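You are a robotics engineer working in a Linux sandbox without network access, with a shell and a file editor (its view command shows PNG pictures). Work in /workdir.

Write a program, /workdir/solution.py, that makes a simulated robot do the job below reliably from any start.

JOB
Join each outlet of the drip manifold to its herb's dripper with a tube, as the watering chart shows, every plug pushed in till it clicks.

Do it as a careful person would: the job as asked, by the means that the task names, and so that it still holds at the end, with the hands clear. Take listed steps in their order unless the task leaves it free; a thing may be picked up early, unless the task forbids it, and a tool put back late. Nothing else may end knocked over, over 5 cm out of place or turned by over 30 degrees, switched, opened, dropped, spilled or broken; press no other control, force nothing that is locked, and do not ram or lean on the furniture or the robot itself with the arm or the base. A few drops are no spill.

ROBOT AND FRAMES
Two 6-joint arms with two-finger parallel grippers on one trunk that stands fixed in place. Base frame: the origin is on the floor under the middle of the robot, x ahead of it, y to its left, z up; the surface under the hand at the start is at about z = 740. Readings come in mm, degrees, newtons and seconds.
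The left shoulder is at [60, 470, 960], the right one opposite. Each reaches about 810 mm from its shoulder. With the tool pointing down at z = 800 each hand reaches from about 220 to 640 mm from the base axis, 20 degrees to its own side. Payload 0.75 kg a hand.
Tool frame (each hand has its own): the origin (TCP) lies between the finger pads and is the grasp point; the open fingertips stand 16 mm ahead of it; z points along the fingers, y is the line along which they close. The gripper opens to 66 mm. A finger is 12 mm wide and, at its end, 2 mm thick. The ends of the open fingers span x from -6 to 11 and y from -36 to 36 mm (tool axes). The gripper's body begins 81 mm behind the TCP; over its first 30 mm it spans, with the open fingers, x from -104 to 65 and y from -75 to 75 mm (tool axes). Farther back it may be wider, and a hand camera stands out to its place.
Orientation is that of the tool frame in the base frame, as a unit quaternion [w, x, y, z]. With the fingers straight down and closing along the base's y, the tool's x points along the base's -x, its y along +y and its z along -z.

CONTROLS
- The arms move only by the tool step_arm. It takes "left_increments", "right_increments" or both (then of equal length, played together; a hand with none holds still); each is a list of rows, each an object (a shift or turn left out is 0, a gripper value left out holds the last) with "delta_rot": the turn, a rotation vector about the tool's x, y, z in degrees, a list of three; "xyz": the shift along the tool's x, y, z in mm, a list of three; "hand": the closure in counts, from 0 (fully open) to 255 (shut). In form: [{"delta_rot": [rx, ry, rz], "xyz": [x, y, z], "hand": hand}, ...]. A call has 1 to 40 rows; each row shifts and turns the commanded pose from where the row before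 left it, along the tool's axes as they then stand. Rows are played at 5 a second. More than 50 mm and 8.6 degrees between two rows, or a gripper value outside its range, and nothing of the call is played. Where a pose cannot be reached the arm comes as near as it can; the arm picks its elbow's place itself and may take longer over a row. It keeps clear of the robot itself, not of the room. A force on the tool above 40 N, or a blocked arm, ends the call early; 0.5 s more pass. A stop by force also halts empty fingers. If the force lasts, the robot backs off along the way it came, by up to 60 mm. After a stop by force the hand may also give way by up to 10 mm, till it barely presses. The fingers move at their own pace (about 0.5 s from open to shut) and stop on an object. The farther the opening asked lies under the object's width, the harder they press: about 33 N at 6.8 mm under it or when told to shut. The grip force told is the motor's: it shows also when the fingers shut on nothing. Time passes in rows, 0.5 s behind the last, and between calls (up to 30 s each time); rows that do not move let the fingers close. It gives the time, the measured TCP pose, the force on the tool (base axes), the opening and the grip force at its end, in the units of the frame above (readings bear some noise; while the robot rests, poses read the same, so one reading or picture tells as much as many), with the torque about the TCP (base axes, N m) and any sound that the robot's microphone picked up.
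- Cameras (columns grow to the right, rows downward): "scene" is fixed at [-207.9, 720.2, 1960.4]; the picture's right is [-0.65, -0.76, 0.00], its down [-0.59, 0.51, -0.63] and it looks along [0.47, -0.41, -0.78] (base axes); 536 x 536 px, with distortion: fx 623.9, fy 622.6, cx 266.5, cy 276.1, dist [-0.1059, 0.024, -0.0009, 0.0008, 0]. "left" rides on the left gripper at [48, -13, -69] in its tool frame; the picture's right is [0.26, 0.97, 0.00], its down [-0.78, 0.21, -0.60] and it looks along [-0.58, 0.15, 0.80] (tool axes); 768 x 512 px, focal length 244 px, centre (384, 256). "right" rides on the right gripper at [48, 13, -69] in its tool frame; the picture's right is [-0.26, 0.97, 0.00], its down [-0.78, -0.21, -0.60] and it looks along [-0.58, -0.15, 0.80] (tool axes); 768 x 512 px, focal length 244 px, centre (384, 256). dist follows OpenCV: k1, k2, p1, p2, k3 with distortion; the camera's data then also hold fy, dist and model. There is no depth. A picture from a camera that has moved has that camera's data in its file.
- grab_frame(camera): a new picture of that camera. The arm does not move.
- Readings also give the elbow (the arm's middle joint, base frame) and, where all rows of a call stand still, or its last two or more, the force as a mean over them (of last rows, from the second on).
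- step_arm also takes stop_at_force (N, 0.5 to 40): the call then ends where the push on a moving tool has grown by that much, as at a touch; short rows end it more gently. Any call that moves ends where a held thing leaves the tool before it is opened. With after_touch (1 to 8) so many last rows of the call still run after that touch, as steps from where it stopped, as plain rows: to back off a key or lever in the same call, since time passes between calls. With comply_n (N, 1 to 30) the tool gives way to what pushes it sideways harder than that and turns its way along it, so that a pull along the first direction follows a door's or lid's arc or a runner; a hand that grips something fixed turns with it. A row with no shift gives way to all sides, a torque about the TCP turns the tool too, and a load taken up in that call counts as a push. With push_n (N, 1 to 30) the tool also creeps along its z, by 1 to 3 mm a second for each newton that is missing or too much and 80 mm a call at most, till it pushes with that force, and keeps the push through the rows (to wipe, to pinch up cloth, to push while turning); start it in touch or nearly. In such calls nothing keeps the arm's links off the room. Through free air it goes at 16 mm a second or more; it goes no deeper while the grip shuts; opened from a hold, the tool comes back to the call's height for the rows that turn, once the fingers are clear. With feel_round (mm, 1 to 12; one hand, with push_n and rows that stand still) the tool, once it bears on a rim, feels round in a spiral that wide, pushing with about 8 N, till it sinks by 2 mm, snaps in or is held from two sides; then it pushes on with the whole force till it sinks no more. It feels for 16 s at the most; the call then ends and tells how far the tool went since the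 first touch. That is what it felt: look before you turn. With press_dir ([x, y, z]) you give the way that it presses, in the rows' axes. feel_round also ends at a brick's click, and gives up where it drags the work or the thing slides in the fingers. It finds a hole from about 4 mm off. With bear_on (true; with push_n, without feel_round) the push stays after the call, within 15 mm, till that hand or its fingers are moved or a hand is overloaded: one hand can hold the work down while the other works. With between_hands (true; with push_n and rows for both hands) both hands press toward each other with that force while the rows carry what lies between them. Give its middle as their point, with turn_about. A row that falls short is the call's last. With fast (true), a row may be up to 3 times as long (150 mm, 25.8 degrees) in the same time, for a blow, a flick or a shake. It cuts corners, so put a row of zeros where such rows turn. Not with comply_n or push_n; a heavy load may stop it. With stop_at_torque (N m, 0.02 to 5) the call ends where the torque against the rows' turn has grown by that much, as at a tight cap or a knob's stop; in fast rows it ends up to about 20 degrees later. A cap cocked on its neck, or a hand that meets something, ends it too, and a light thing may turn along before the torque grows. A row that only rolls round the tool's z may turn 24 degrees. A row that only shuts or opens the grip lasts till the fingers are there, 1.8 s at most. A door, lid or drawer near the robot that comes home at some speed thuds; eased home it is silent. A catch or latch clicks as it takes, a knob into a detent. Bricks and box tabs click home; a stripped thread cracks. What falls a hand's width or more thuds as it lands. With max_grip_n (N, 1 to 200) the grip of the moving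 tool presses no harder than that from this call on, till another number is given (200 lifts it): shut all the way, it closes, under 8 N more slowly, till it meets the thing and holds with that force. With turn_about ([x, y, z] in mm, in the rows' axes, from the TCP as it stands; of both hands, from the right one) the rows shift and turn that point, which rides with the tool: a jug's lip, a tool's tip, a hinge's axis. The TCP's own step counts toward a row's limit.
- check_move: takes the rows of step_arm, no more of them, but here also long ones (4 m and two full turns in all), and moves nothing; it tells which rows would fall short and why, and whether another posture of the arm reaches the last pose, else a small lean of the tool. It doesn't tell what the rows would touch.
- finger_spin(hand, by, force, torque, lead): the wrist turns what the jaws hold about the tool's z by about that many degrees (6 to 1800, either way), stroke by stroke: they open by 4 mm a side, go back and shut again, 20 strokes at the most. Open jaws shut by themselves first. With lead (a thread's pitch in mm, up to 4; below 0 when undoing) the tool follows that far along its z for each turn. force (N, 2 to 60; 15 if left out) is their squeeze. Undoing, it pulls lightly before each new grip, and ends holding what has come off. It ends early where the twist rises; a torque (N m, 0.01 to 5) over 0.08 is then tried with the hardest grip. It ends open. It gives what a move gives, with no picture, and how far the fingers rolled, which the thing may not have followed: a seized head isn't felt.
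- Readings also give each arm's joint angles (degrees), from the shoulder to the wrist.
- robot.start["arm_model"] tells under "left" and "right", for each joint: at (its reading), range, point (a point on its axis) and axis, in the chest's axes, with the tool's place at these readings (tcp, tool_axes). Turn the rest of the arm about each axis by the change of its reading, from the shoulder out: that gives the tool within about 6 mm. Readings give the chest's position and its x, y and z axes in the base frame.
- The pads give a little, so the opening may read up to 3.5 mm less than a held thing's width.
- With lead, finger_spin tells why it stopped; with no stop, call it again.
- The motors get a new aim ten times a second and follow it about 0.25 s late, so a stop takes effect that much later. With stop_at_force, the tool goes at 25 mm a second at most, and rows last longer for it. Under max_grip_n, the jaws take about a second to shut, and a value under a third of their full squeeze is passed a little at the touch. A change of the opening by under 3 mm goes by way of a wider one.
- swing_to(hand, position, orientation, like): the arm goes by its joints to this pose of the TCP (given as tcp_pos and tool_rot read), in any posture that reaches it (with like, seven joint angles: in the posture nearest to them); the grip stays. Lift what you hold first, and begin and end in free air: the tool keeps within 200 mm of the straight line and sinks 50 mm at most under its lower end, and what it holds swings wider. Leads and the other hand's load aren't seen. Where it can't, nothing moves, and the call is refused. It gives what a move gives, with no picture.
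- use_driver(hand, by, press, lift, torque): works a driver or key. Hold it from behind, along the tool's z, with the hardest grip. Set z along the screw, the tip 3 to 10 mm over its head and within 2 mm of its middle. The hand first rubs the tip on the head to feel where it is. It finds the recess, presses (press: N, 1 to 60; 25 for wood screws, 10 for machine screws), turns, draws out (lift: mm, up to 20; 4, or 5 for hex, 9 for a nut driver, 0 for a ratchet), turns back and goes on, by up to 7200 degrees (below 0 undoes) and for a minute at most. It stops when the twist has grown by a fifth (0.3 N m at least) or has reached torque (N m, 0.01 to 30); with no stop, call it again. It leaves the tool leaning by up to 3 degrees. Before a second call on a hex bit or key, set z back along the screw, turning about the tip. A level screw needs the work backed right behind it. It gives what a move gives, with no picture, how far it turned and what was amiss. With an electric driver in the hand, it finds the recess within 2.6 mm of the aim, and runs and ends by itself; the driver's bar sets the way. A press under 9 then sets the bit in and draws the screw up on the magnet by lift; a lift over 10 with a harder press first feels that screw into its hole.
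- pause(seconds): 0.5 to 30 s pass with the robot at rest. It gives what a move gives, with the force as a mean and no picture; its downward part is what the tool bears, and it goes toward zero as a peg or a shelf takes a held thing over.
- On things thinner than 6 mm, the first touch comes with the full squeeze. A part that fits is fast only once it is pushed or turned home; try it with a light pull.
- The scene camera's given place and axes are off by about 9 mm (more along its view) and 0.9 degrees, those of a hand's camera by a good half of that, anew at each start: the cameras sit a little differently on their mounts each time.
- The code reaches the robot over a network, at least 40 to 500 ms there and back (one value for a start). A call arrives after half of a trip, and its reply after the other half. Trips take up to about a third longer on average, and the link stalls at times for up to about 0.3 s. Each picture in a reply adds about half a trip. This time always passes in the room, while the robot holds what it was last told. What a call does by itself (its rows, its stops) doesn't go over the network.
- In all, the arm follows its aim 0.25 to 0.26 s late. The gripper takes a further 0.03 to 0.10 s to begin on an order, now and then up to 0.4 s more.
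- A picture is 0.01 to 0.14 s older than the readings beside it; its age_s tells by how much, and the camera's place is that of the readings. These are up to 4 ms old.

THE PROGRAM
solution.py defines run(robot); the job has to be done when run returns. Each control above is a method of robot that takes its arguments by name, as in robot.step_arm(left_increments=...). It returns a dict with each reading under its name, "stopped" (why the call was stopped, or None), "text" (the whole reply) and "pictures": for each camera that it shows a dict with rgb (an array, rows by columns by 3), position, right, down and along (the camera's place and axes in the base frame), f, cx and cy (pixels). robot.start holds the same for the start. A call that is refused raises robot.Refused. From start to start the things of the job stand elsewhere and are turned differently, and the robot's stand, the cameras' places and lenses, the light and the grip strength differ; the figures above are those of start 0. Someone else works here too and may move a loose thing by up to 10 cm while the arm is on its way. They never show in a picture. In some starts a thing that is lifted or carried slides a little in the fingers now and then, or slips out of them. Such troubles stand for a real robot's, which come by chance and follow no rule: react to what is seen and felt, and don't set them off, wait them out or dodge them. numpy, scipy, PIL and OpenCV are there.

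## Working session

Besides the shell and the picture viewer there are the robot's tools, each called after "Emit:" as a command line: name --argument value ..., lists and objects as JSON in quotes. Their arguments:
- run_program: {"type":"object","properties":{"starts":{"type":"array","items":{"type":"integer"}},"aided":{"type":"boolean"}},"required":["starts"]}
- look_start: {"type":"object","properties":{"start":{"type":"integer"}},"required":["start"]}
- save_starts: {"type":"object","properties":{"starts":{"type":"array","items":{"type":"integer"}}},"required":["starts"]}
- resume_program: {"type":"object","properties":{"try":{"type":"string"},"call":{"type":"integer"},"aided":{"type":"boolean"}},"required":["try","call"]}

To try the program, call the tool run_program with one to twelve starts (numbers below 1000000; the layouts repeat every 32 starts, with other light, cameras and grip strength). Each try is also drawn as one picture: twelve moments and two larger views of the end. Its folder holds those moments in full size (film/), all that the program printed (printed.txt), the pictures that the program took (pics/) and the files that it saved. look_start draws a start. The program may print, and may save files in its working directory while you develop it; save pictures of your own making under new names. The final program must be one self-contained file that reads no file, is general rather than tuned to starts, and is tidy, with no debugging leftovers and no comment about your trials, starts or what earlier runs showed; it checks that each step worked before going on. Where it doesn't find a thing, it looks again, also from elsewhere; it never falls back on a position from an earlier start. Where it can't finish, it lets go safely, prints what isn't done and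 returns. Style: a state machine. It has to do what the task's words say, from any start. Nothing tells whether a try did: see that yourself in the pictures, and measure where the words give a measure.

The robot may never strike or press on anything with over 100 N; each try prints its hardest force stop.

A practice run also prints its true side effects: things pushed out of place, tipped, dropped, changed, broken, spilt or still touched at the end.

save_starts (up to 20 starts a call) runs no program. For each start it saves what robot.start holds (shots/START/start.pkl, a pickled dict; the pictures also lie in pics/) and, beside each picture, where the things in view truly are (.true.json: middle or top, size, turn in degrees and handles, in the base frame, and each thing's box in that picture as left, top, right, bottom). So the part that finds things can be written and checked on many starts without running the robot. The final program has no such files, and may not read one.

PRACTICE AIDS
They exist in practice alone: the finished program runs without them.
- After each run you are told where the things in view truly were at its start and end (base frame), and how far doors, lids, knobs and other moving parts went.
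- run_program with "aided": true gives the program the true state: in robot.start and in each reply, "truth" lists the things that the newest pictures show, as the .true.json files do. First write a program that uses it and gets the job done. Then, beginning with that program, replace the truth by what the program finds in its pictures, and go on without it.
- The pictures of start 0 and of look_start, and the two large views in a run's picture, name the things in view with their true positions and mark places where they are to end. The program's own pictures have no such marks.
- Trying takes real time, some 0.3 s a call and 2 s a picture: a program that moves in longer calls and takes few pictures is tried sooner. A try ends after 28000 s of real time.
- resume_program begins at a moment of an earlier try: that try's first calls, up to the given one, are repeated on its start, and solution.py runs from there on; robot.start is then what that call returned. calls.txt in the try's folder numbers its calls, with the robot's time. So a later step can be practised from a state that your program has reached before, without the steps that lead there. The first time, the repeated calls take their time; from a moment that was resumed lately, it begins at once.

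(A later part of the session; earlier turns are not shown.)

View /workdir/dev/m.png

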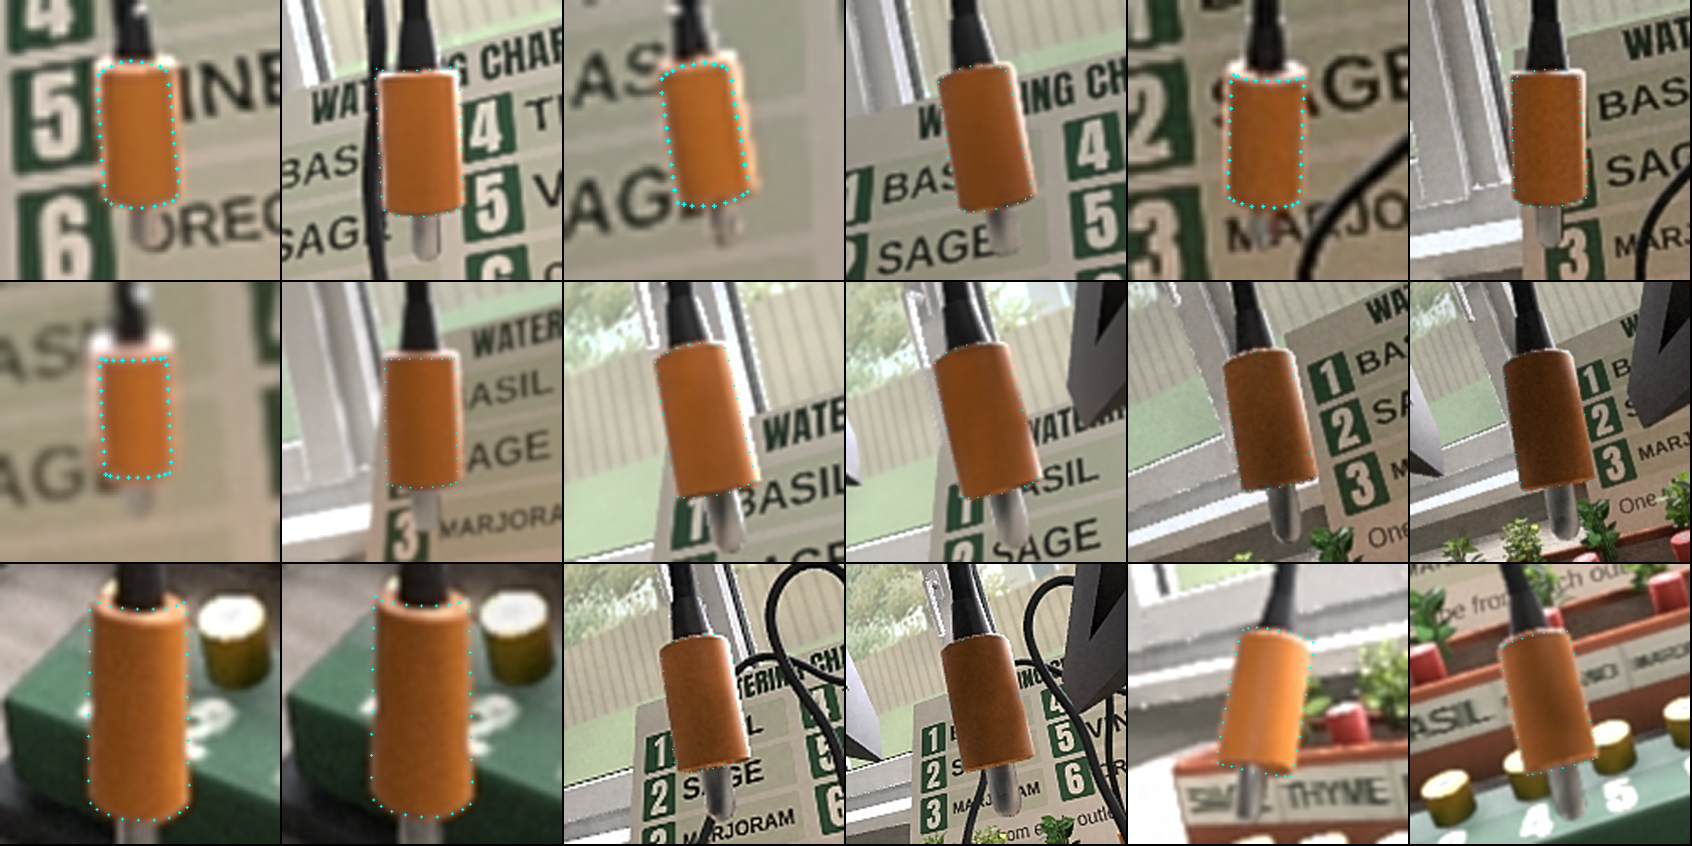

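```bash
cd /workdir/dev; wc -l src/*.py; cat src/a_head.py src/b_arm.py
```

```text
    86 src/a_head.py
   262 src/b_arm.py
   148 src/c_picture.py
   179 src/d_sockets.py
   285 src/e_plugs.py
   106 src/f_chart.py
   187 src/g_tubes.py
    79 src/h_rows.py
   234 src/k_poses.py
   507 src/m_job.py
   132 src/z_dev.py
  2205 total
"""Joins each outlet of the drip manifold to its herb's dripper, as the chart shows.

The hands share the work on a tube. One picks it up at one end and lets the other plug hang,
where the second hand takes it. That plug goes into the dripper while the other end is held
up; then the left hand pushes the other plug into the outlet.

Lengths are in mm, angles in degrees, forces in newtons; places are in the base frame.
"""
from dataclasses import dataclass, field, replace
from enum import Enum, auto
from itertools import combinations, product

import cv2
import numpy as np
from scipy.optimize import least_squares, linear_sum_assignment, minimize
from scipy.spatial.distance import cdist
from scipy.spatial.transform import Rotation

TABLE_Z = 740.0
UP = np.array([0.0, 0.0, 1.0])


class Setback(Exception):
    """A step did not have the result that it should have had."""


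class Tangle(Setback):
    """A hand has more than one tube."""


class Moved(Setback):
    """A socket is not where it was."""


# ---------------------------------------------------------------------------------- geometry

def unit(vector):
    vector = np.asarray(vector, float)
    return vector / np.linalg.norm(vector, axis=-1, keepdims=True)


def norm(vector):
    return float(np.linalg.norm(vector))


def turn(rotation_vector):
    return cv2.Rodrigues(np.radians(np.asarray(rotation_vector, float)))[0]


def turn_of(matrix):
    return np.degrees(Rotation.from_matrix(matrix).as_rotvec())


def about_y(angle):
    c, s = np.cos(np.radians(angle)), np.sin(np.radians(angle))
    return np.array([[c, 0, s], [0, 1, 0], [-s, 0, c]])


def about_z(angle):
    c, s = np.cos(np.radians(angle)), np.sin(np.radians(angle))
    return np.array([[c, -s, 0], [s, c, 0], [0, 0, 1]])


def heading(azimuth):
    return about_z(azimuth)[:, 0]


def azimuth_of(vector):
    return float(np.degrees(np.arctan2(vector[1], vector[0])))


def angle_between(a, b):
    return float(np.degrees(np.arccos(np.clip(unit(a) @ unit(b), -1, 1))))


def aligning(a, b):
    """The smallest rotation that takes direction a to direction b."""
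    axis = np.cross(a, b)
    return turn(axis / max(norm(axis), 1e-9) * angle_between(a, b))


def pointing(azimuth, pitch):
    """Tool axes: the fingers are raised by pitch from straight down, the camera below them."""
    return about_z(azimuth) @ about_y(-pitch) @ np.diag([-1.0, 1.0, -1.0])


# -------------------------------------------------------------------------------------- arms

UPPER_ARM, ELBOW_OFFSET, FOREARM, HAND = 305.9, 11.31, 300.0, 199.8
JOINT_LOW = np.array([-170, -100, 5, -165, 5, -167.0])
JOINT_HIGH = np.array([170, 67, 170, 165, 119, 167.0])
DEAD_BAND = np.array([0.27, 0.66, 0.38, 0.15, 0.15, 0.15])
FINGER_TIP, PAD_MIDDLE, FULL_OPENING = 16.0, 2.5, 66.0
LEAST_ELBOW_BEND, LEAST_WRIST_BEND, MOST_WRIST_ROLL = 38.0, 14.0, 145.0
TUBE_OPENING, PLUG_OPENING = (1.2, 6.0), (10.0, 14.5)


class Arm:
    """One arm with its hand and camera.

    joints is what the motors read, offsets what they are off by, and aim what they were last
    told; position and axes are the best knowledge of the true tool pose. load is the pose, in
    the tool frame, of the plug that is held: by itself (by_plug) or by the tube behind it.
    """

    def __init__(self, robot, side):
        self.robot, self.side, self.partner = robot, side, None
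        self.sign = 1 if side == "left" else -1
        self.shoulder = np.array([60.0, 470.0 * self.sign, 960.0])
        self.offsets = np.zeros(6)
        self.tool_shift = np.zeros(3)
        self.colour_gains = np.ones(3, np.float32)
        self.load, self.by_plug, self.clicked = None, False, False
        position, axes = self.take_readings(robot.start)
        self.aim = self.joints.copy()
        camera = robot.start["pictures"][side]
        self.told_mount = (axes.T @ (np.array(camera["position"]) - position),
                           axes.T @ camera_axes(camera))
        self.mount = self.told_mount

    def forward(self, joints):
        waist = about_z(joints[0])
        forearm = waist @ about_y(joints[1] + joints[2])
        axes = forearm @ about_z(joints[3]) @ about_y(joints[4]) @ about_z(joints[5])
        elbow = self.shoulder + UPPER_ARM * (waist @ about_y(joints[1] + ELBOW_OFFSET))[:, 2]
        return elbow + FOREARM * forearm[:, 2] + HAND * axes[:, 2], axes

    def true_pose(self, joints):
        position, axes = self.forward(joints + self.offsets)
        return position + axes @ self.tool_shift, axes

    def solution(self, position, axes):
        """The joint readings at which the tool truly has this pose, or None.

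        The wrist is always bent the same way, since the arm cannot be led through its straight posture.
        """
        wrist = position - axes @ (self.tool_shift + [0, 0, HAND]) - self.shoulder
        span = norm(wrist)
        if not 150 < span < UPPER_ARM + FOREARM - 4:
            return None
        lean = np.degrees(np.arctan2(np.hypot(wrist[0], wrist[1]), wrist[2]))
        upper, fore = (np.degrees(np.arccos((a * a + span * span - b * b) / (2 * a * span)))
                       for a, b in ((UPPER_ARM, FOREARM), (FOREARM, UPPER_ARM)))
        rest = (about_z(azimuth_of(wrist)) @ about_y(lean + fore)).T @ axes
        joints = np.array([azimuth_of(wrist), lean - upper - ELBOW_OFFSET, upper + fore + ELBOW_OFFSET,
                           azimuth_of(rest[:, 2]), angle_between(rest[:, 2], UP),
                           azimuth_of([-rest[2, 0], rest[2, 1]])]) - self.offsets
        return joints if (joints > JOINT_LOW).all() and (joints < JOINT_HIGH).all() else None

    def reaches_easily(self, position, axes):
        """Whether the elbow and the wrist also have room to move on from this pose."""
        joints = self.solution(position, axes)
        return (joints is not None and joints[2] > LEAST_ELBOW_BEND and joints[4] > LEAST_WRIST_BEND
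                and abs(joints[3]) < MOST_WRIST_ROLL)

    def eased(self, position, axes):
        """The nearest pose in easy reach: with the fingers lowered or raised, or nearer the shoulder."""
        level, inward = unit(np.cross(UP, position - self.shoulder)), unit(self.shoulder - position)
        for dip, back in sorted(product((0, 8, 16, 24, 32, 45, -10, -20), range(0, 121, 15)),
                                key=lambda change: abs(change[0]) + change[1]):
            pose = position + back * inward, turn(dip * level) @ axes
            if self.reaches_easily(*pose):
                return pose
        raise Setback(f"the {self.side} arm does not get near {np.round(position)}")

    def route(self, start, position, axes):
        """Joint readings that lead to this pose: the wrist turns evenly, the tool's point goes straight."""
        goal, first = self.solution(position, axes), self.true_pose(start)[0]
        if goal is None:
            raise Setback(f"the {self.side} arm does not reach {np.round(position)}")
        count = int(max(norm(position - first) / 70, np.abs(goal - start).max() / 25)) + 1
        way = []
        for share in np.arange(1, count) / count:
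            joints = start + share * (goal - start)
            for _ in range(3):
                rates = self.jacobian(joints)[:3, :3]
                miss = first + share * (position - first) - self.true_pose(joints)[0]
                joints[:3] += np.linalg.solve(rates.T @ rates + 0.3 * np.eye(3), rates.T @ miss)
            way.append(np.clip(joints, JOINT_LOW, JOINT_HIGH))
        return way + [goal]

    def jacobian(self, joints):
        """Shift and turn of the tool for a degree of each joint."""
        position, axes = self.forward(joints)
        columns = []
        for step in 0.01 * np.eye(6):
            moved, turned = self.forward(joints + step)
            spin = turned @ axes.T
            columns.append(np.r_[moved - position,
                                 np.degrees([spin[2, 1], spin[0, 2], spin[1, 0]])])
        return np.array(columns).T / 0.01

    def _matched(self, joints, position, axes):
        """The coarse joint readings, trimmed to agree with the finer pose reading."""
        model_position, model_axes = self.forward(joints)
        miss = np.r_[position - model_position, turn_of(axes @ model_axes.T)]
        weight = np.array([5, 5, 5, 12, 12, 12.0])
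        system = np.vstack([self.jacobian(joints) * weight[:, None], 3 * np.eye(6)])
        return joints + np.linalg.lstsq(system, np.r_[miss * weight, np.zeros(6)], rcond=None)[0]

    def take_readings(self, reply):
        w, x, y, z = reply[self.side + "_tool_rot"]
        axes = Rotation.from_quat([x, y, z, w]).as_matrix()
        position = np.array(reply[self.side + "_tcp_pos"], float)
        joints = np.delete(np.array(reply[self.side + "_joint angles"], float), 2)
        joints *= [self.sign * -1, 1, 1, self.sign * -1, 1, self.sign * -1]
        self.joints = self._matched(joints, position, axes)
        self.opening = float(reply[self.side + "_gripper_width"])
        return position, axes

    @property
    def position(self):
        return self.true_pose(self.joints)[0]

    @property
    def axes(self):
        return self.true_pose(self.joints)[1]

    @property
    def pose(self):
        return self.true_pose(self.joints)

    def look(self):
        camera = self.robot.grab_frame(camera=self.side)["pictures"][self.side]
        axes = camera_axes(camera) @ self.told_mount[1].T
        position = np.array(camera["position"]) - axes @ self.told_mount[0]
        self.joints = self._matched(self.joints, position, axes)
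        return Picture(self, camera)

    def rows_through(self, way):
        poses = [self.forward(joints) for joints in way]
        return [{"xyz": (axes.T @ (next_position - position)).tolist(),
                 "delta_rot": turn_of(axes.T @ next_axes).tolist()}
                for (position, axes), (next_position, next_axes) in zip(poses, poses[1:])]

    def row_counts(self, way, step):
        """How many rows it takes to get to each point of the way."""
        counts, pieces = [0], 4
        for start, goal in zip(way, way[1:]):
            sizes = [max(norm(row["xyz"]) / step, norm(row["delta_rot"]) / 6.5)
                     for row in self.rows_through(np.linspace(start, goal, pieces + 1))]
            counts.append(counts[-1] + max(pieces * max(sizes), np.abs(goal - start).max() / 10, 0.01))
        return counts

    def move(self, *poses, **options):
        return travel(*({self: pose} for pose in poses), **options)

    def settle(self, position, axes, tolerance, step=15):
        """Moves to a pose and makes up for what friction leaves over; gives the miss that remains."""
        for _ in range(4):
            self.move((position, axes), step=step)
            miss = norm((self.position - position) * [1, 1, 0.6])
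            if miss < tolerance:
                break
        return miss

    def sinking(self):
        """How the tool shifts for each mm that the shoulder alone lowers it."""
        shift = self.jacobian(self.joints)[:3, 1]
        return shift / -shift[2]

    def bear_down(self, rest, depth, wiggle=0.0):
        """Aims the tool this far under its place at the joint readings rest, or above it if negative.

        Only the shoulder is led on. That way the soft arm bears straight down, with about a newton
        for each mm that it is held back. A wiggle of the other large joints frees what sticks.
        """
        aim = rest.copy()
        aim[1] += np.sign(depth) * DEAD_BAND[1] - depth / self.jacobian(rest)[2, 1]
        way = list(np.linspace(self.aim, aim, int(abs(aim[1] - self.aim[1]) / 0.4) + 2))
        if wiggle:
            way += [aim + wiggle * np.array([x, 0, y, 0, 0, 0]) for x, y, _ in map(heading, range(0, 720, 60))]
        self.aim = aim
        play({self: self.rows_through(way + [aim])})

    def relax(self):
        """Stops pressing on what the hand touches."""
        play({self: self.rows_through([self.aim, self.joints])})
        self.aim = self.joints.copy()

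    def open_to(self, opening):
        self.load = None
        play({self: [{"hand": round(255 * (1 - opening / FULL_OPENING))}]})

    def rest(self, seconds):
        reply = self.robot.pause(seconds=seconds)
        self.take_readings(reply)
        self.partner.take_readings(reply)

    @property
    def holds(self):
        """Whether the fingers are still as far apart as the load needs."""
        low, high = PLUG_OPENING if self.by_plug else TUBE_OPENING
        return self.load is not None and low < self.opening < high


def play(rows, **options):
    """Plays rows on one or both arms; a stop leaves the aims where the arms are."""
    first_arm = next(iter(rows))
    for first in range(0, max(map(len, rows.values())), 40):
        reply = first_arm.robot.step_arm(**{arm.side + "_increments": own[first:first + 40]
                                            for arm, own in rows.items()}, **options)
        first_arm.take_readings(reply)
        first_arm.partner.take_readings(reply)
        first_arm.clicked |= "snap" in str(reply.get("heard"))
        if reply["stopped"]:
            for arm in rows:
                arm.aim = arm.joints.copy()
            break
    return reply


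def travel(*legs, step=40, touching=False, **options):
    """Moves through the legs, each of which gives a tool pose for the arms that move in it.

    Each joint is aimed beyond its goal by what friction holds it back. What it misses all the
    same corrects the aim, unless the hand is meant to end up touching something.
    """
    arms = {arm for leg in legs for arm in leg}
    aims = {arm: arm.aim for arm in arms}
    goals = {arm: arm.joints for arm in arms}
    gains = {arm: np.zeros(6) for arm in arms}
    rows = {arm: [] for arm in arms}
    for leg in legs:
        ways = {arm: [aims[arm]] for arm in arms}
        for arm, pose in leg.items():
            for joints in arm.route(goals[arm], *pose):
                goals[arm], change = joints, joints - goals[arm]
                aims[arm] = np.where(np.abs(change) > 0.1, joints + DEAD_BAND * np.sign(change), aims[arm])
                gains[arm] = np.maximum(gains[arm], np.interp(np.abs(change), (0.1, 0.11, 5), (0, 0.7, 1)))
                ways[arm].append(aims[arm])
        counts = {arm: arm.row_counts(ways[arm], step) for arm in arms}
        total = int(max(own[-1] for own in counts.values())) + 1
        for arm in arms:
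            moments = np.linspace(0, counts[arm][-1], total + 1)
            rows[arm] += arm.rows_through(np.transpose([np.interp(moments, counts[arm], joint)
                                                        for joint in np.transpose(ways[arm])]))
    for arm in arms:
        arm.aim = aims[arm]
    reply = play(rows, **options)
    if reply["stopped"] and not touching:
        raise Setback(f"a move was stopped: {reply['stopped']}")
    if not touching:
        for arm in arms:
            arm.aim = arm.aim + gains[arm] * (arm.joints - goals[arm])
    return reply
```

```bash
cd /workdir/dev; cat src/k_poses.py
```

```text
# ------------------------------------------------------------------------------------- poses

# A view is the place of the hand, and the azimuth and pitch of its fingers.
TABLE_VIEWS = {"left": [((380, 420, 1000), -15, 2), ((490, 420, 1000), -15, 10)],
               "right": [((380, -250, 1000), 15, 2), ((490, -250, 1000), 15, 10)]}
MIDDLE_VIEWS = {"left": [((335, 130, 1020), -20, -2), ((430, 190, 1030), -35, 10)],
                "right": [((335, -20, 1020), 20, -2), ((430, -50, 1030), 35, 10)]}
ROW_VIEWS = {"left": [((470, 250, 930), -65, 35), ((410, 120, 980), -15, 16), ((440, 110, 960), -15, 40)],
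             "right": [((470, -120, 930), 65, 35), ((390, 20, 950), 35, 28), ((430, 50, 960), 25, 50)]}
LABEL_VIEWS = {"left": ((370, 130, 890), -15, 55), "right": ((370, 10, 890), 15, 55)}
CHART_VIEW = ((380, 0, 960), 8, 72)
VIEW_SHIFTS = ((0, 0, 0), (-30, 35, 20), (25, -35, 25), (-45, -20, 45))


def variant(choices, attempt):
    return choices[attempt % len(choices)]


def view_pose(view, shift=(0, 0, 0)):
    place, azimuth, pitch = view
    return np.add(place, shift, dtype=float), pointing(azimuth, pitch)


def inward_pose(arm, place, azimuth, pitch):
    """The hand at this place, turned by azimuth toward the other hand's side."""
    return arm.eased(np.array(place, float), pointing(-arm.sign * azimuth, pitch))


def shifted(pose, shift):
    return pose[0] + shift, pose[1]


def upright(grip, middle, azimuth, pitch=None):
    """The tool pose that has the held plug at this place: upright, unless a pitch is given."""
    axes = pointing(azimuth, grip.pitch if pitch is None else pitch)
    return middle - axes @ grip.middle, axes


def first_with_room(arm, poses, partner_pose=None):
    for pose in poses:
        if has_room(arm, pose, arm.opening, partner_pose):
            return pose
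    raise Setback(f"the {arm.side} hand has no room for the next step")


def escort_pose(arm, partner_pose):
    """A pose that keeps the held end high, and the tube slack, while the other hand has this one."""
    azimuth = azimuth_of(partner_pose[0] - arm.shoulder)
    spans = (((120, 170), (160, 150), (200, 120), (240, 100)) if arm.by_plug else
             ((115, 220), (160, 205), (195, 185), (230, 160), (260, 120)))
    return first_with_room(arm, ((partner_pose[0] + rise * UP - back * heading(azimuth), pointing(azimuth, pitch))
                                 for back, rise in spans
                                 for pitch in ((25, 35, 45, 15) if arm.by_plug else (45, 55, 65, 35, 25))),
                           partner_pose)


def side_by_side(lower, upper):
    """A leg that ends with both hands before the manifold, where they can pass each other."""
    return {lower: inward_pose(lower, (330, 125 * lower.sign, 1030), 45, 35),
            upper: inward_pose(upper, (310, 95 * upper.sign, 1170), 45, 35)}


def park(arm):
    """Takes the empty hand back, up and out to its own side."""
    home = inward_pose(arm, (340, 50 + 300 * arm.sign, 1030), 15, 15)
    if norm(arm.position - home[0]) > 30:
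        back = shifted(arm.pose, -70 * arm.axes[:, 2])
        raised = shifted(back, max(950 - back[0][2], 0) * UP)
        arm.move(*(arm.eased(*pose) for pose in (back, raised) if pose[0][2] < 1100), home)


# ---------------------------------------------------------------------- taking over in the air

GRIP_PITCHES, TUBE_PITCH, TAKING_OPENING = (47, 53, 59, 65, 71), 85, 44.0
LEEWAY = np.array([0, -8, 8, -17, 17])


def plug_grip(pitch):
    """A plug in the tool frame, held well, that stands upright at this pitch."""
    axis = about_y(pitch) @ UP
    return Plug(GRIP_POINT + 4.5 * axis, axis)


def tube_grip():
    """A plug in the tool frame when the fingers are about to shut on its tube."""
    axis = about_y(TUBE_PITCH) @ UP
    return Plug(GRIP_POINT + [0, 0, 3] + BEST_TAIL * axis, axis)


def pose_facing(arm, middle, azimuths, gap):
    """A pose from which the camera sees a hanging plug, with the fingers this far short of it."""
    return first_with_room(arm, (upright(plug_grip(pitch), middle - gap * heading(azimuth), azimuth)
                                 for pitch in (57, 45, 33) for azimuth in azimuths))


def taking_pose(plug, gap, grip, azimuth, share):
    """The pose this far short of gripping a hanging plug, which follows a share of its sideways lean."""
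    side, tail = heading(azimuth + 90), (grip.middle - GRIP_POINT) @ grip.axis
    tilt = aligning(-UP, plug.axis - (1 - share) * (plug.axis @ side) * side)
    axes = tilt @ pointing(azimuth, grip.pitch)
    return plug.along(-tail) - gap * tilt @ heading(azimuth) - axes @ grip.along(-tail), axes


def way_to_take(arm, plug, grips, azimuths):
    """The grip, azimuth and share with which the hand best gets at the hanging plug."""
    shares = 0.7, 1, 0.3
    for ranks in sorted(np.ndindex(len(grips), len(azimuths), len(shares)), key=lambda r: 2 * r[0] + r[1] + r[2] / 2):
        way = [choices[rank] for choices, rank in zip((grips, azimuths, shares), ranks)]
        if all(has_room(arm, taking_pose(plug, gap, *way), TAKING_OPENING) for gap in (-5, 30)):
            return way
    raise Setback(f"the {arm.side} hand does not get at the hanging plug")


def take_plug(arm, side_view, grips, azimuths):
    """Closes in on a hanging plug, watching it all the way, and grips it."""
    plug = side_view[1]
    grip, azimuth, share = way_to_take(arm, plug, grips, azimuths)
    arm.move(*(arm.eased(*taking_pose(plug, gap, grip, azimuth, share)) for gap in (60, 25)), step=15)
    plug = merged([side_view, sight_plug(arm, plug, 30)])
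    arm.open_to(TAKING_OPENING)
    grip, azimuth, share = way_to_take(arm, plug, sorted(grips, key=lambda other: other is not grip),
                                       azimuth + np.array([0, 9, -9]))
    for gaps, tolerance in (((20, 0), 3), ((0,), 4), ((0,), 5), ((0,), 7)):
        arm.move(*(arm.eased(*taking_pose(plug, gap, grip, azimuth, share)) for gap in gaps), step=15)
        view = sight_plug(arm, plug, 30)
        plug = merged([side_view, view])
        if norm(plug.middle - view[1].middle) > 9:
            plug = view[1]
        own = plug.seen_from(*arm.pose)
        if norm((own.middle - grip.middle) * [1, 0.5, 1]) < tolerance and abs(own.pitch - grip.pitch) < 2 * tolerance:
            break
    else:
        raise Setback("the plug does not come between the fingers")
    arm.open_to(0)
    arm.load, arm.by_plug = plug_in_hand(arm.look(), own.between_pads()), True
    if not arm.holds:
        raise Setback("the fingers have not shut on the plug")


def take_tube(arm, plug, azimuths):
    """Grips the tube a little above this plug; where the fingers miss it, they feel farther and nearer."""
    way = way_to_take(arm, plug, [tube_grip()], azimuths)
    arm.move(arm.eased(*taking_pose(plug, 60, *way)), step=25)
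    for gap in (0, -10, 10):
        arm.open_to(TAKING_OPENING)
        arm.move(taking_pose(plug, gap, *way), step=15)
        arm.open_to(0)
        arm.load, arm.by_plug = hanging_by_tube(BEST_TAIL), False
        if arm.holds:
            return
    raise Setback("the fingers have not shut on the tube")


# ---------------------------------------------------------------------------------- plugging in

STEM_TIP, HOVER = PLUG_LENGTH / 2 + STEM_LENGTH, 2.5
PECKS = ((0, 0, 0), (0, 0, 0), (1.6, 0, 0), (-1.6, 0, 0), (0, 1.6, 0), (0, -1.6, 0))
PUSHES = ((14, 0), (20, 0), (26, 0), (26, 0.8), (34, 0.8))


def approach(arm, grip, row, number):
    """The azimuth at which the hand best pushes a plug, gripped like this, home; or None."""
    seat = row.sockets()[number] + SEAT_HEIGHT * UP
    lowest_finger_point = (finger_outline(0, 1)[0] - grip.middle) @ grip.axis
    off_the_pads = norm(np.cross(GRIP_POINT - grip.middle, grip.axis))
    if 28 < grip.pitch < 78 and lowest_finger_point < SEAT_HEIGHT - 0.5 and off_the_pads < 11.5:
        for slant in row.slants:
            azimuth = row.azimuth + 90 - arm.sign * slant
            if all(arm.reaches_easily(*upright(grip, seat + shift, azimuth))
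                   for shift in (10 * heading(azimuth), 25 * UP)):
                return azimuth
    return None


def pose_over(arm, top, azimuth, height, pitch=None):
    """The pose that has the stem's tip this high over a socket's top."""
    return upright(arm.load, top + (STEM_TIP + height) * UP, azimuth, pitch)


def stem_tip(arm):
    return arm.load.carried_by(*arm.pose).along(STEM_TIP)


def hover_over(arm, point, azimuth):
    """Brings the stem's tip to rest where the shoulder can lower it onto this point.

    The joints move in small jerks, so that can take several tries.
    """
    for height, tolerance in ((11, 0), (6, 0), *((HOVER, miss) for miss in (1, 1, 1.2, 1.2, 1.5, 1.5, 2.5))):
        slope = arm.sinking() * [1, 1, 0]
        arm.move(pose_over(arm, point - (HOVER + 0.5) * slope, azimuth, height), step=6)
        tip = stem_tip(arm) - point
        if norm((tip + (tip[2] + 0.5) * slope)[:2]) < tolerance:
            return
    raise Setback("the plug does not come to rest over its socket")


def touch_down(arm, point, azimuth):
    """Sets the stem lightly on this point; gives the joint readings and the height that it came from."""
    hover_over(arm, point, azimuth)
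    rest, height = arm.joints.copy(), stem_tip(arm)[2] - point[2]
    arm.bear_down(rest, height + 6)
    return rest, height


def push_home(arm, top, azimuth):
    """Taps on the socket till the stem sinks into its hole, then pushes ever harder till the plug clicks."""
    arm.clicked = False
    for peck in PECKS:
        rest, height = touch_down(arm, top + about_z(azimuth) @ peck, azimuth)
        if stem_tip(arm)[2] < top[2] - 2:
            break
        arm.relax()
    for depth, wiggle in PUSHES:
        tip = stem_tip(arm) - top
        if not arm.clicked and norm(tip[:2]) < 6 and -14 < tip[2] < -2:
            arm.bear_down(rest, height + depth, wiggle)
    arm.relax()
    if not arm.clicked:
        arm.load.quality = 0
        pull_up(arm)
        raise Setback("the plug has not clicked")


def pull_up(arm):
    """Draws the held plug up out of its socket, pulling ever harder; tells whether it has come."""
    rest, level = arm.joints.copy(), arm.position[2]
    for depth, wiggle in ((14, 0), (18, 0.8), (26, 0.8)):
        arm.bear_down(rest, -depth, wiggle)
        if arm.position[2] > level + 11:
            arm.move((arm.position + 15 * UP, arm.axes), step=10)
            return True
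    arm.relax()
    return False
```

```bash
cd /workdir/dev; sed -n 1,400p src/m_job.py
```

```text
# --------------------------------------------------------------------------------------- job

MOST_SETBACKS, MOST_REPEATS, MOST_CHECKS = 20, 3, 3
SOCKET_LOOKS = ((0, 0, 0), (-60, 0, 25), (10, 25, 20), (10, -25, 20))
PLUG_LOOKS = ((0, 0, 35), (0, 45, 65), (0, -45, 85), (-30, 0, -15))
HANGINGS = ((75, 0), (60, -20), (90, 15), (45, -35))
APPROACHES = ((70, 25), (35, 80), (90, 45), (10, 55))


class State(Enum):
    SURVEY = auto()
    CHOOSE = auto()
    FETCH = auto()
    PRESENT = auto()
    TAKE = auto()
    SWAP = auto()
    CARRY = auto()
    INSERT = auto()
    LOCATE = auto()
    UNPLUG = auto()
    RECOVER = auto()
    LET_GO = auto()
    CHECK = auto()
    DONE = auto()


class Job:
    """The state machine. Each state's method does its step, checks it and gives the next state.

    links gives the dripper of each outlet, and outlet is the one that is being worked on.
    The right hand plugs the drippers from number split on, the left hand all other sockets.
    setbacks counts what has gone wrong with it, repeats what has since the last step ahead.
    """

    def __init__(self, robot):
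        self.robot = robot
        self.arms = self.left, self.right = Arm(robot, "left"), Arm(robot, "right")
        self.left.partner, self.right.partner = self.right, self.left
        self.rows = self.outlets, self.drippers = outlet_row(), dripper_row()
        self.links, self.chart_stand, self.split = {}, None, 3
        self.outlet, self.hanging = None, None
        self.setbacks = self.repeats = self.checks = 0
        self.abandoned, self.failed_picks = set(), []

    def run(self, state=State.SURVEY):
        while state is not State.DONE:
            state = self.advance(state)
        self.report()

    def advance(self, state):
        try:
            return getattr(self, state.name.lower())()
        except (Setback, self.robot.Refused) as setback:
            print(f"{state.name}: {setback}")
            self.setbacks += 1
            self.repeats += 1
            if self.setbacks > MOST_SETBACKS + 3:
                return State.DONE
            if self.setbacks >= MOST_SETBACKS or isinstance(setback, Tangle):
                return State.LET_GO
            return State.LOCATE if isinstance(setback, Moved) and self.repeats > 1 else State.RECOVER

    def report(self):
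        if not self.links:
            print("Not done: the chart and the sockets were not made out, so no tube is plugged in.")
        for outlet, dripper in sorted(self.links.items()):
            if outlet not in self.outlets.taken or dripper not in self.drippers.taken:
                print(f"Not done: outlet {outlet + 1} is not joined to its dripper.")

    # ---- where the work on the present tube stands

    @property
    def ends(self):
        """Hand, row and number for each of the tube's sockets, in the order of work."""
        dripper = self.links[self.outlet]
        return ((self.right if dripper >= self.split else self.left, self.drippers, dripper),
                (self.left, self.outlets, self.outlet))

    @property
    def open_ends(self):
        return [(arm, row, number) for arm, row, number in self.ends if number not in row.taken]

    @property
    def half_done(self):
        return len(self.open_ends) == 1

    @property
    def inserter(self):
        return self.open_ends[0][0]

    @property
    def loaded(self):
        return [arm for arm in self.arms if arm.holds]

    def socket_for(self, arm):
        """The next socket that this hand plugs; None if it only has to hold the tube."""
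        return next(((row, number) for owner, row, number in self.open_ends if owner is arm), None)

    def suits(self, arm, load, by_plug):
        """Whether the hand can do its share with this hold."""
        if self.socket_for(arm) is None:
            return not by_plug and load.middle[0] - PAD_MIDDLE < LONGEST_GOOD_TAIL
        return by_plug and approach(arm, load, *self.socket_for(arm)) is not None

    def is_ready(self, arm):
        return arm.holds and self.suits(arm, arm.load, arm.by_plug)

    def inserting_azimuth(self):
        arm, row, number = self.open_ends[0]
        if not self.is_ready(arm):
            raise Setback(f"the plug does not get to its {row.name} as it sits in the {arm.side} hand")
        return approach(arm, arm.load, row, number)

    def next_step(self):
        """The step that follows from what is plugged in and what the hands hold."""
        if not self.links:
            return State.SURVEY
        if self.outlet is None or not self.open_ends:
            return State.CHOOSE
        if not self.loaded:
            return State.UNPLUG if self.half_done else State.FETCH
        if self.half_done:
            return State.CARRY if self.is_ready(self.inserter) else State.PRESENT
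        if len(self.loaded) == 1:
            return State.PRESENT
        return State.CARRY if all(map(self.is_ready, self.arms)) else State.SWAP

    def is_seated(self, picture, plug):
        """Whether a plug that was found in this picture is one of those that sit in their sockets."""
        sight = plug.middle - picture.position
        seats = [row.sockets()[n] + SEAT_HEIGHT * UP - picture.position for row in self.rows for n in row.taken]
        return any(angle_between(sight, seat) < 3.5 and norm(sight) > 0.6 * norm(seat) for seat in seats)

    def require_hold(self, *arms):
        for arm in arms:
            if not arm.holds:
                raise Setback(f"the {'plug' if arm.by_plug else 'tube'} has slipped from the {arm.side} hand")

    # ---- the states, each with its helpers

    def survey(self):
        """Calibrates the hands on the sockets, and reads the chart and the labels."""
        shift = variant(VIEW_SHIFTS, self.setbacks)
        pictures, labels = {arm: [] for arm in self.arms}, []
        for arm in self.arms:
            arm.offsets, arm.tool_shift = np.zeros(6), np.zeros(3)
        play({arm: [{"hand": 0}] for arm in self.arms})
        for index in range(2):
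            travel({arm: view_pose(TABLE_VIEWS[arm.side][index], shift) for arm in self.arms})
            for arm in self.arms:
                pictures[arm].append(arm.look())
        for arm in (self.right, self.left):
            calibrate_colours(arm, pictures[arm])
            for view in ROW_VIEWS[arm.side]:
                arm.move(arm.eased(*view_pose(view, shift)))
                pictures[arm].append(arm.look())
            arm.move(arm.eased(*view_pose(LABEL_VIEWS[arm.side], shift)))
            labels.append(arm.look())
            if arm is self.right:
                arm.move(arm.eased(*view_pose(CHART_VIEW, shift)))
                chart = arm.look()
            park(arm)
            calibrate_mount(arm, pictures[arm] + labels[-1:])
        calibrate_joints(self.arms, *self.rows, pictures[self.right] + pictures[self.left])
        for picture in labels + [chart]:
            picture.place()
        self.chart_stand = find_chart(chart)
        self.links = match_labels(chart_words(chart, self.chart_stand), labels, self.drippers)
        self.split = max((3, 4, 2, 5, 1), key=self.drippers_in_reach)
        return State.CHOOSE

    def drippers_in_reach(self, split):
        """In how many ways the hands get at their drippers when these are shared out like this."""
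        return sum(approach(self.right if number >= split else self.left, plug_grip(pitch), self.drippers, number)
                   is not None for number in range(6) for pitch in (57, 67))

    def choose(self):
        """Picks the next link. Each hand works outward from the middle, so no tube is in its way."""
        outlet_of = {dripper: outlet for outlet, dripper in self.links.items()}
        for dripper in (*range(self.split, 6), *reversed(range(self.split))):
            self.outlet = outlet_of[dripper]
            if self.open_ends and self.outlet not in self.abandoned:
                self.setbacks = self.repeats = 0
                return self.next_step()
        self.outlet = None
        return State.CHECK if self.checks < MOST_CHECKS else State.DONE

    def drawback(self, arm, pick):
        """What speaks against a pick beyond its own cost: extra steps, failures there, a long reach."""
        suited = self.suits(arm, pick.load(pick.pose(0)), pick.by_plug)
        failures = sum(norm(pick.point - point) < 20 for point in self.failed_picks)
        return 2 * (not suited) + 2.5 * failures + max(pick.point[0] - 400, 0) / 400

    def best_pick(self, picture, earlier=None, reach=np.inf):
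        """The best way to grip a loose tube in the picture, or None; it keeps close to an earlier one."""
        obstacles = Obstacles(self.rows, self.chart_stand)
        picks = [pick for plug in plugs_on_table(picture, earlier and earlier.plug.middle, reach)
                 if obstacles.clearance(plug.middle[None]) > 3 and not self.is_seated(picture, plug)
                 for pick in ways_to_pick(picture, plug)]
        for pick in picks:
            pick.cost += self.drawback(picture.arm, pick)
            if earlier:
                pick.cost += norm(pick.point - earlier.point) / 20 + norm(turn_of(pick.axes.T @ earlier.axes)) / 20
        return next((pick for pick in sorted(picks, key=lambda pick: pick.cost)
                     if can_pick(picture.arm, pick, obstacles)), None)

    def search(self):
        """The hand that has found a loose tube, and its way to grip it. It grows less choosy with each look."""
        places = [(arm, view) for arm in (self.inserter.partner, self.inserter)
                  for view in TABLE_VIEWS[arm.side] + MIDDLE_VIEWS[arm.side]]
        found = []
        for looks, (arm, view) in enumerate(places):
            park(arm.partner)
            arm.open_to(FULL_OPENING)
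            arm.move(arm.eased(*view_pose(view, variant(VIEW_SHIFTS, self.repeats))))
            pick = self.best_pick(arm.look())
            found = sorted(found + [(arm, pick)] * bool(pick), key=lambda entry: entry[1].cost)
            if found and found[0][1].cost < 1 + 3 * min(looks, 1) + looks:
                break
        if not found:
            raise Setback("no tube is found that can be gripped")
        return found[0]

    def fetch(self):
        """A hand grips a tube, by a plug or a little behind it, and lifts it."""
        arm, pick = self.search()
        park(arm.partner)
        for gap, reach in ((90, 60), (30, 22)):
            if gap > 50 or pick.tail < LONGEST_GOOD_TAIL:
                arm.move(arm.eased(*pick.viewing_pose(gap)))
                picture = arm.look()
                closer = self.best_pick(picture, pick, reach)
                if closer is None and is_gone(picture, pick.plug):
                    raise Setback("the tube is not where it was")
                pick = closer or pick
        self.failed_picks.append(pick.point)
        shut_on(arm, pick)
        if not arm.holds:
            raise Setback("the fingers have not shut on one tube")
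        arm.move(pick.pose(40), arm.eased(*shifted(pick.pose(0), [-20, 0, 200])),
                 inward_pose(arm, (330, pick.point[1], 1170), 25, 10 if pick.by_plug else 30), step=30)
        self.require_hold(arm)
        self.failed_picks.pop()
        self.repeats = 0
        if pick.by_plug:
            arm.load = plug_in_hand(arm.look(), arm.load)
        return self.next_step()

    def present(self):
        """The hand that has the tube holds the next plug where the other hand can take over.

        That is the plug at the far end, or the near one once the far one is plugged in.
        """
        giver = self.loaded[0]
        if self.half_done:
            outlet, dripper = self.outlets.sockets()[self.outlet], self.drippers.sockets()[self.links[self.outlet]]
            place = np.array([outlet[0] - 80, min(0.65 * dripper[1] + 0.35 * outlet[1], 190), 905])
            pitch = min(giver.load.pitch, TUBE_PITCH) - variant((0, 12, -8, 20), self.repeats)
            pose = first_with_room(giver, (upright(giver.load, place + [0, giver.sign * aside, 0], azimuth, pitch)
                                           for aside in (0, 30, 60) for azimuth in -giver.sign * (85 + LEEWAY)))
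            giver.move(giver.eased(*shifted(pose, 90 * UP)), pose, step=25)
            self.hanging = Plug(giver.load.carried_by(*pose).middle, -UP)
        else:
            azimuth, change = variant(HANGINGS, self.repeats)
            pitch, drop = (20, 250) if giver.by_plug else (np.interp(giver.load.middle[0], (70, 110), (40, 20)), 220)
            pose = inward_pose(giver, (325, 65 * giver.sign, 1195), azimuth, pitch + change)
            giver.move(pose, step=30)
            self.hanging = Plug(pose[0] + 66 * heading(-giver.sign * azimuth) - drop * UP, -UP)
        self.require_hold(giver)
        return State.TAKE

    def hanging_plug(self, arm, azimuths):
        """The presented plug as the free hand finds it; the one right under the other hand is not meant."""
        giver = arm.partner
        top = np.inf if self.half_done else giver.position[2] - max(100, 0.8 * giver.load.middle[0] + 30)
        for shift in PLUG_LOOKS:
            arm.move(pose_facing(arm, self.hanging.middle + about_z(azimuths[0]) @ shift, azimuths, 110))
            self.require_hold(giver)
            picture = arm.look()
            plugs = [plug for plug in plugs_in_air(picture, self.hanging, 70 if self.half_done else 140)
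                     if 860 < plug.middle[2] < top and not self.is_seated(picture, plug)]
            sights = [plug.middle - picture.position for plug in plugs
                      if plug.quality > 0.7 and plug.axis[2] < -0.65]
            if not self.half_done and any(angle_between(*pair) > 6 for pair in combinations(sights, 2)):
                raise Tangle("two tubes hang from the hand")
            if plugs:
                return plugs[0] if self.half_done else still_plug(arm, plugs[0], 70)
        raise Setback("no hanging plug is found")

    def take(self):
        """The free hand grips the presented plug, which it has seen from two sides, or the tube above it."""
        giver = self.loaded[0]
        arm = giver.partner
        ahead, aside = (85, 70) if self.half_done else variant(APPROACHES, self.repeats)
        azimuths, sides = (-arm.sign * (azimuth + LEEWAY) for azimuth in (ahead, aside))
        if self.half_done and giver.by_plug:
            take_tube(arm, giver.load.carried_by(*giver.pose), azimuths)
        else:
            arm.open_to(FULL_OPENING)
            plug = self.hanging_plug(arm, sides)
            arm.move(pose_facing(arm, plug.middle, sides, 60), step=25)
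            side_view = sight_plug(arm, Plug(plug.middle, unit(2 * plug.axis - UP)), 60)
            if self.socket_for(arm):
                best = 58 if self.half_done else 70 if self.repeats else 64
                grips = map(plug_grip, sorted(GRIP_PITCHES, key=lambda pitch: abs(pitch - best)))
                grips = [grip for grip in grips if self.suits(arm, grip, True)]
                take_plug(arm, side_view, grips, azimuths)
            else:
                arm.move(pose_facing(arm, side_view[1].middle, azimuths, 40), step=25)
                take_tube(arm, merged([side_view, sight_plug(arm, side_view[1], 30)]), azimuths)
        if not self.is_ready(arm):
            arm.load = None
            raise Setback("the plug sits badly between the fingers")
        if self.half_done:
            giver.open_to(36)
            park(giver)
        else:
            arm.move(arm.eased(*shifted(arm.pose, [0, 60 * arm.sign, 0])), step=25)
        self.repeats = 0
        return self.next_step()

    def way_to_socket(self, arm, row, number):
        """Places from the front of the table to near a socket, round the tubes that are plugged in."""
        top, front = row.sockets()[number], self.outlets.middle[0] - 75
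        if row is self.outlets:
            return [np.array([front, top[1], 905]), top + 90 * UP - 30 * heading(row.azimuth + 90)]
        near = top + 75 * UP - 45 * heading(row.azimuth + 90 - arm.sign * row.slants[0])
        taken = [each.sockets()[n][1] for each in self.rows for n in each.taken]
        aside = arm.sign * max(arm.sign * y + 60 for y in taken + [top[1] - 20 * arm.sign])
        return [np.array([front, aside, 950]), np.array([near[0], aside, 925]), near]

    def lead_through(self, places, azimuth, pitch):
        """The inserter takes its plug through these places; a hand that holds the other end comes along."""
        arm, escort, legs = self.inserter, self.inserter.partner, []
        for place in places:
            pose = arm.eased(*upright(arm.load, place, azimuth, pitch))
            legs.append({arm: pose, escort: escort_pose(escort, pose)} if escort.holds else {arm: pose})
        if escort.holds and escort.position[2] < arm.position[2]:
            legs.insert(0, side_by_side(arm, escort))
        travel(*legs, step=25)

    def draw_back(self):
        """Takes a plug that is on its way to a dripper back to the front of the table."""
        if not self.half_done and self.inserter.position[0] > self.outlets.middle[0] - 20:
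            way = self.way_to_socket(*self.open_ends[0])
            self.lead_through(way[::-1], azimuth_of(self.inserter.axes[:, 2]), 45)

    def swap(self):
        """A hand whose hold does not suit lets go, so that its end hangs from the other hand."""
        self.draw_back()
        other, keeper = sorted(self.arms, key=lambda arm: (self.is_ready(arm), arm is not self.inserter))
        travel(side_by_side(keeper, other), side_by_side(other, keeper), step=25)
        self.require_hold(keeper)
        other.open_to(TAKING_OPENING)
        park(other)
        return State.PRESENT

    def carry(self):
        """The plug is brought to where the camera has a good view of its socket."""
        arm, row, number = self.open_ends[0]
        azimuth, way = self.inserting_azimuth(), self.way_to_socket(arm, row, number)
        if self.half_done:
            park(arm.partner)
        if norm((arm.position - way[-1])[:2]) < 80 and arm.position[2] < way[-1][2] + 50:
            way = way[-1:]
        way[-1] = way[-1] + about_z(azimuth) @ variant(SOCKET_LOOKS, self.repeats)
        carriers = self.loaded
        self.lead_through(way, azimuth, 38 if row is self.outlets else min(arm.load.pitch, 55))
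        self.require_hold(*carriers)
        return State.INSERT

    def insert(self):
        """The hand pushes its plug into the socket till it clicks, and lets go."""
        arm, row, number = self.open_ends[0]
        pictures, top = [arm.look()], row.sockets()[number]
        arm.load = plug_in_hand(pictures[0], arm.load)
        if row is self.outlets:
            follow_row(pictures, row, [block_fit(pictures[0])])
            if norm(row.sockets()[number] - top) > 25:
                raise Setback("the manifold has been moved")
        top, azimuth = row.sockets()[number], self.inserting_azimuth()
        arm.move(arm.eased(*pose_over(arm, top - 10 * heading(azimuth), azimuth, 28, min(arm.load.pitch, 55))), step=15)
        pictures.append(arm.look())
        self.require_hold(arm)
        arm.load = plug_in_hand(pictures[-1], arm.load)
        azimuth = self.inserting_azimuth()
        push_home(arm, socket_top(pictures, row, top, 10), azimuth)
        row.taken.add(number)
        self.repeats = 0
        arm.open_to(row.finger_room)
        clear = shifted(arm.pose, 12 * UP - 40 * heading(azimuth))
        arm.move(arm.eased(*clear), step=10)
        arm.move(arm.eased(*shifted(clear, 40 * UP - 60 * heading(azimuth))))
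        return self.next_step()

    def locate(self):
        """The hand looks from two places before the manifold where the row of sockets has got to."""
        arm, row, _ = self.open_ends[0]
        self.draw_back()
        pictures = []
```

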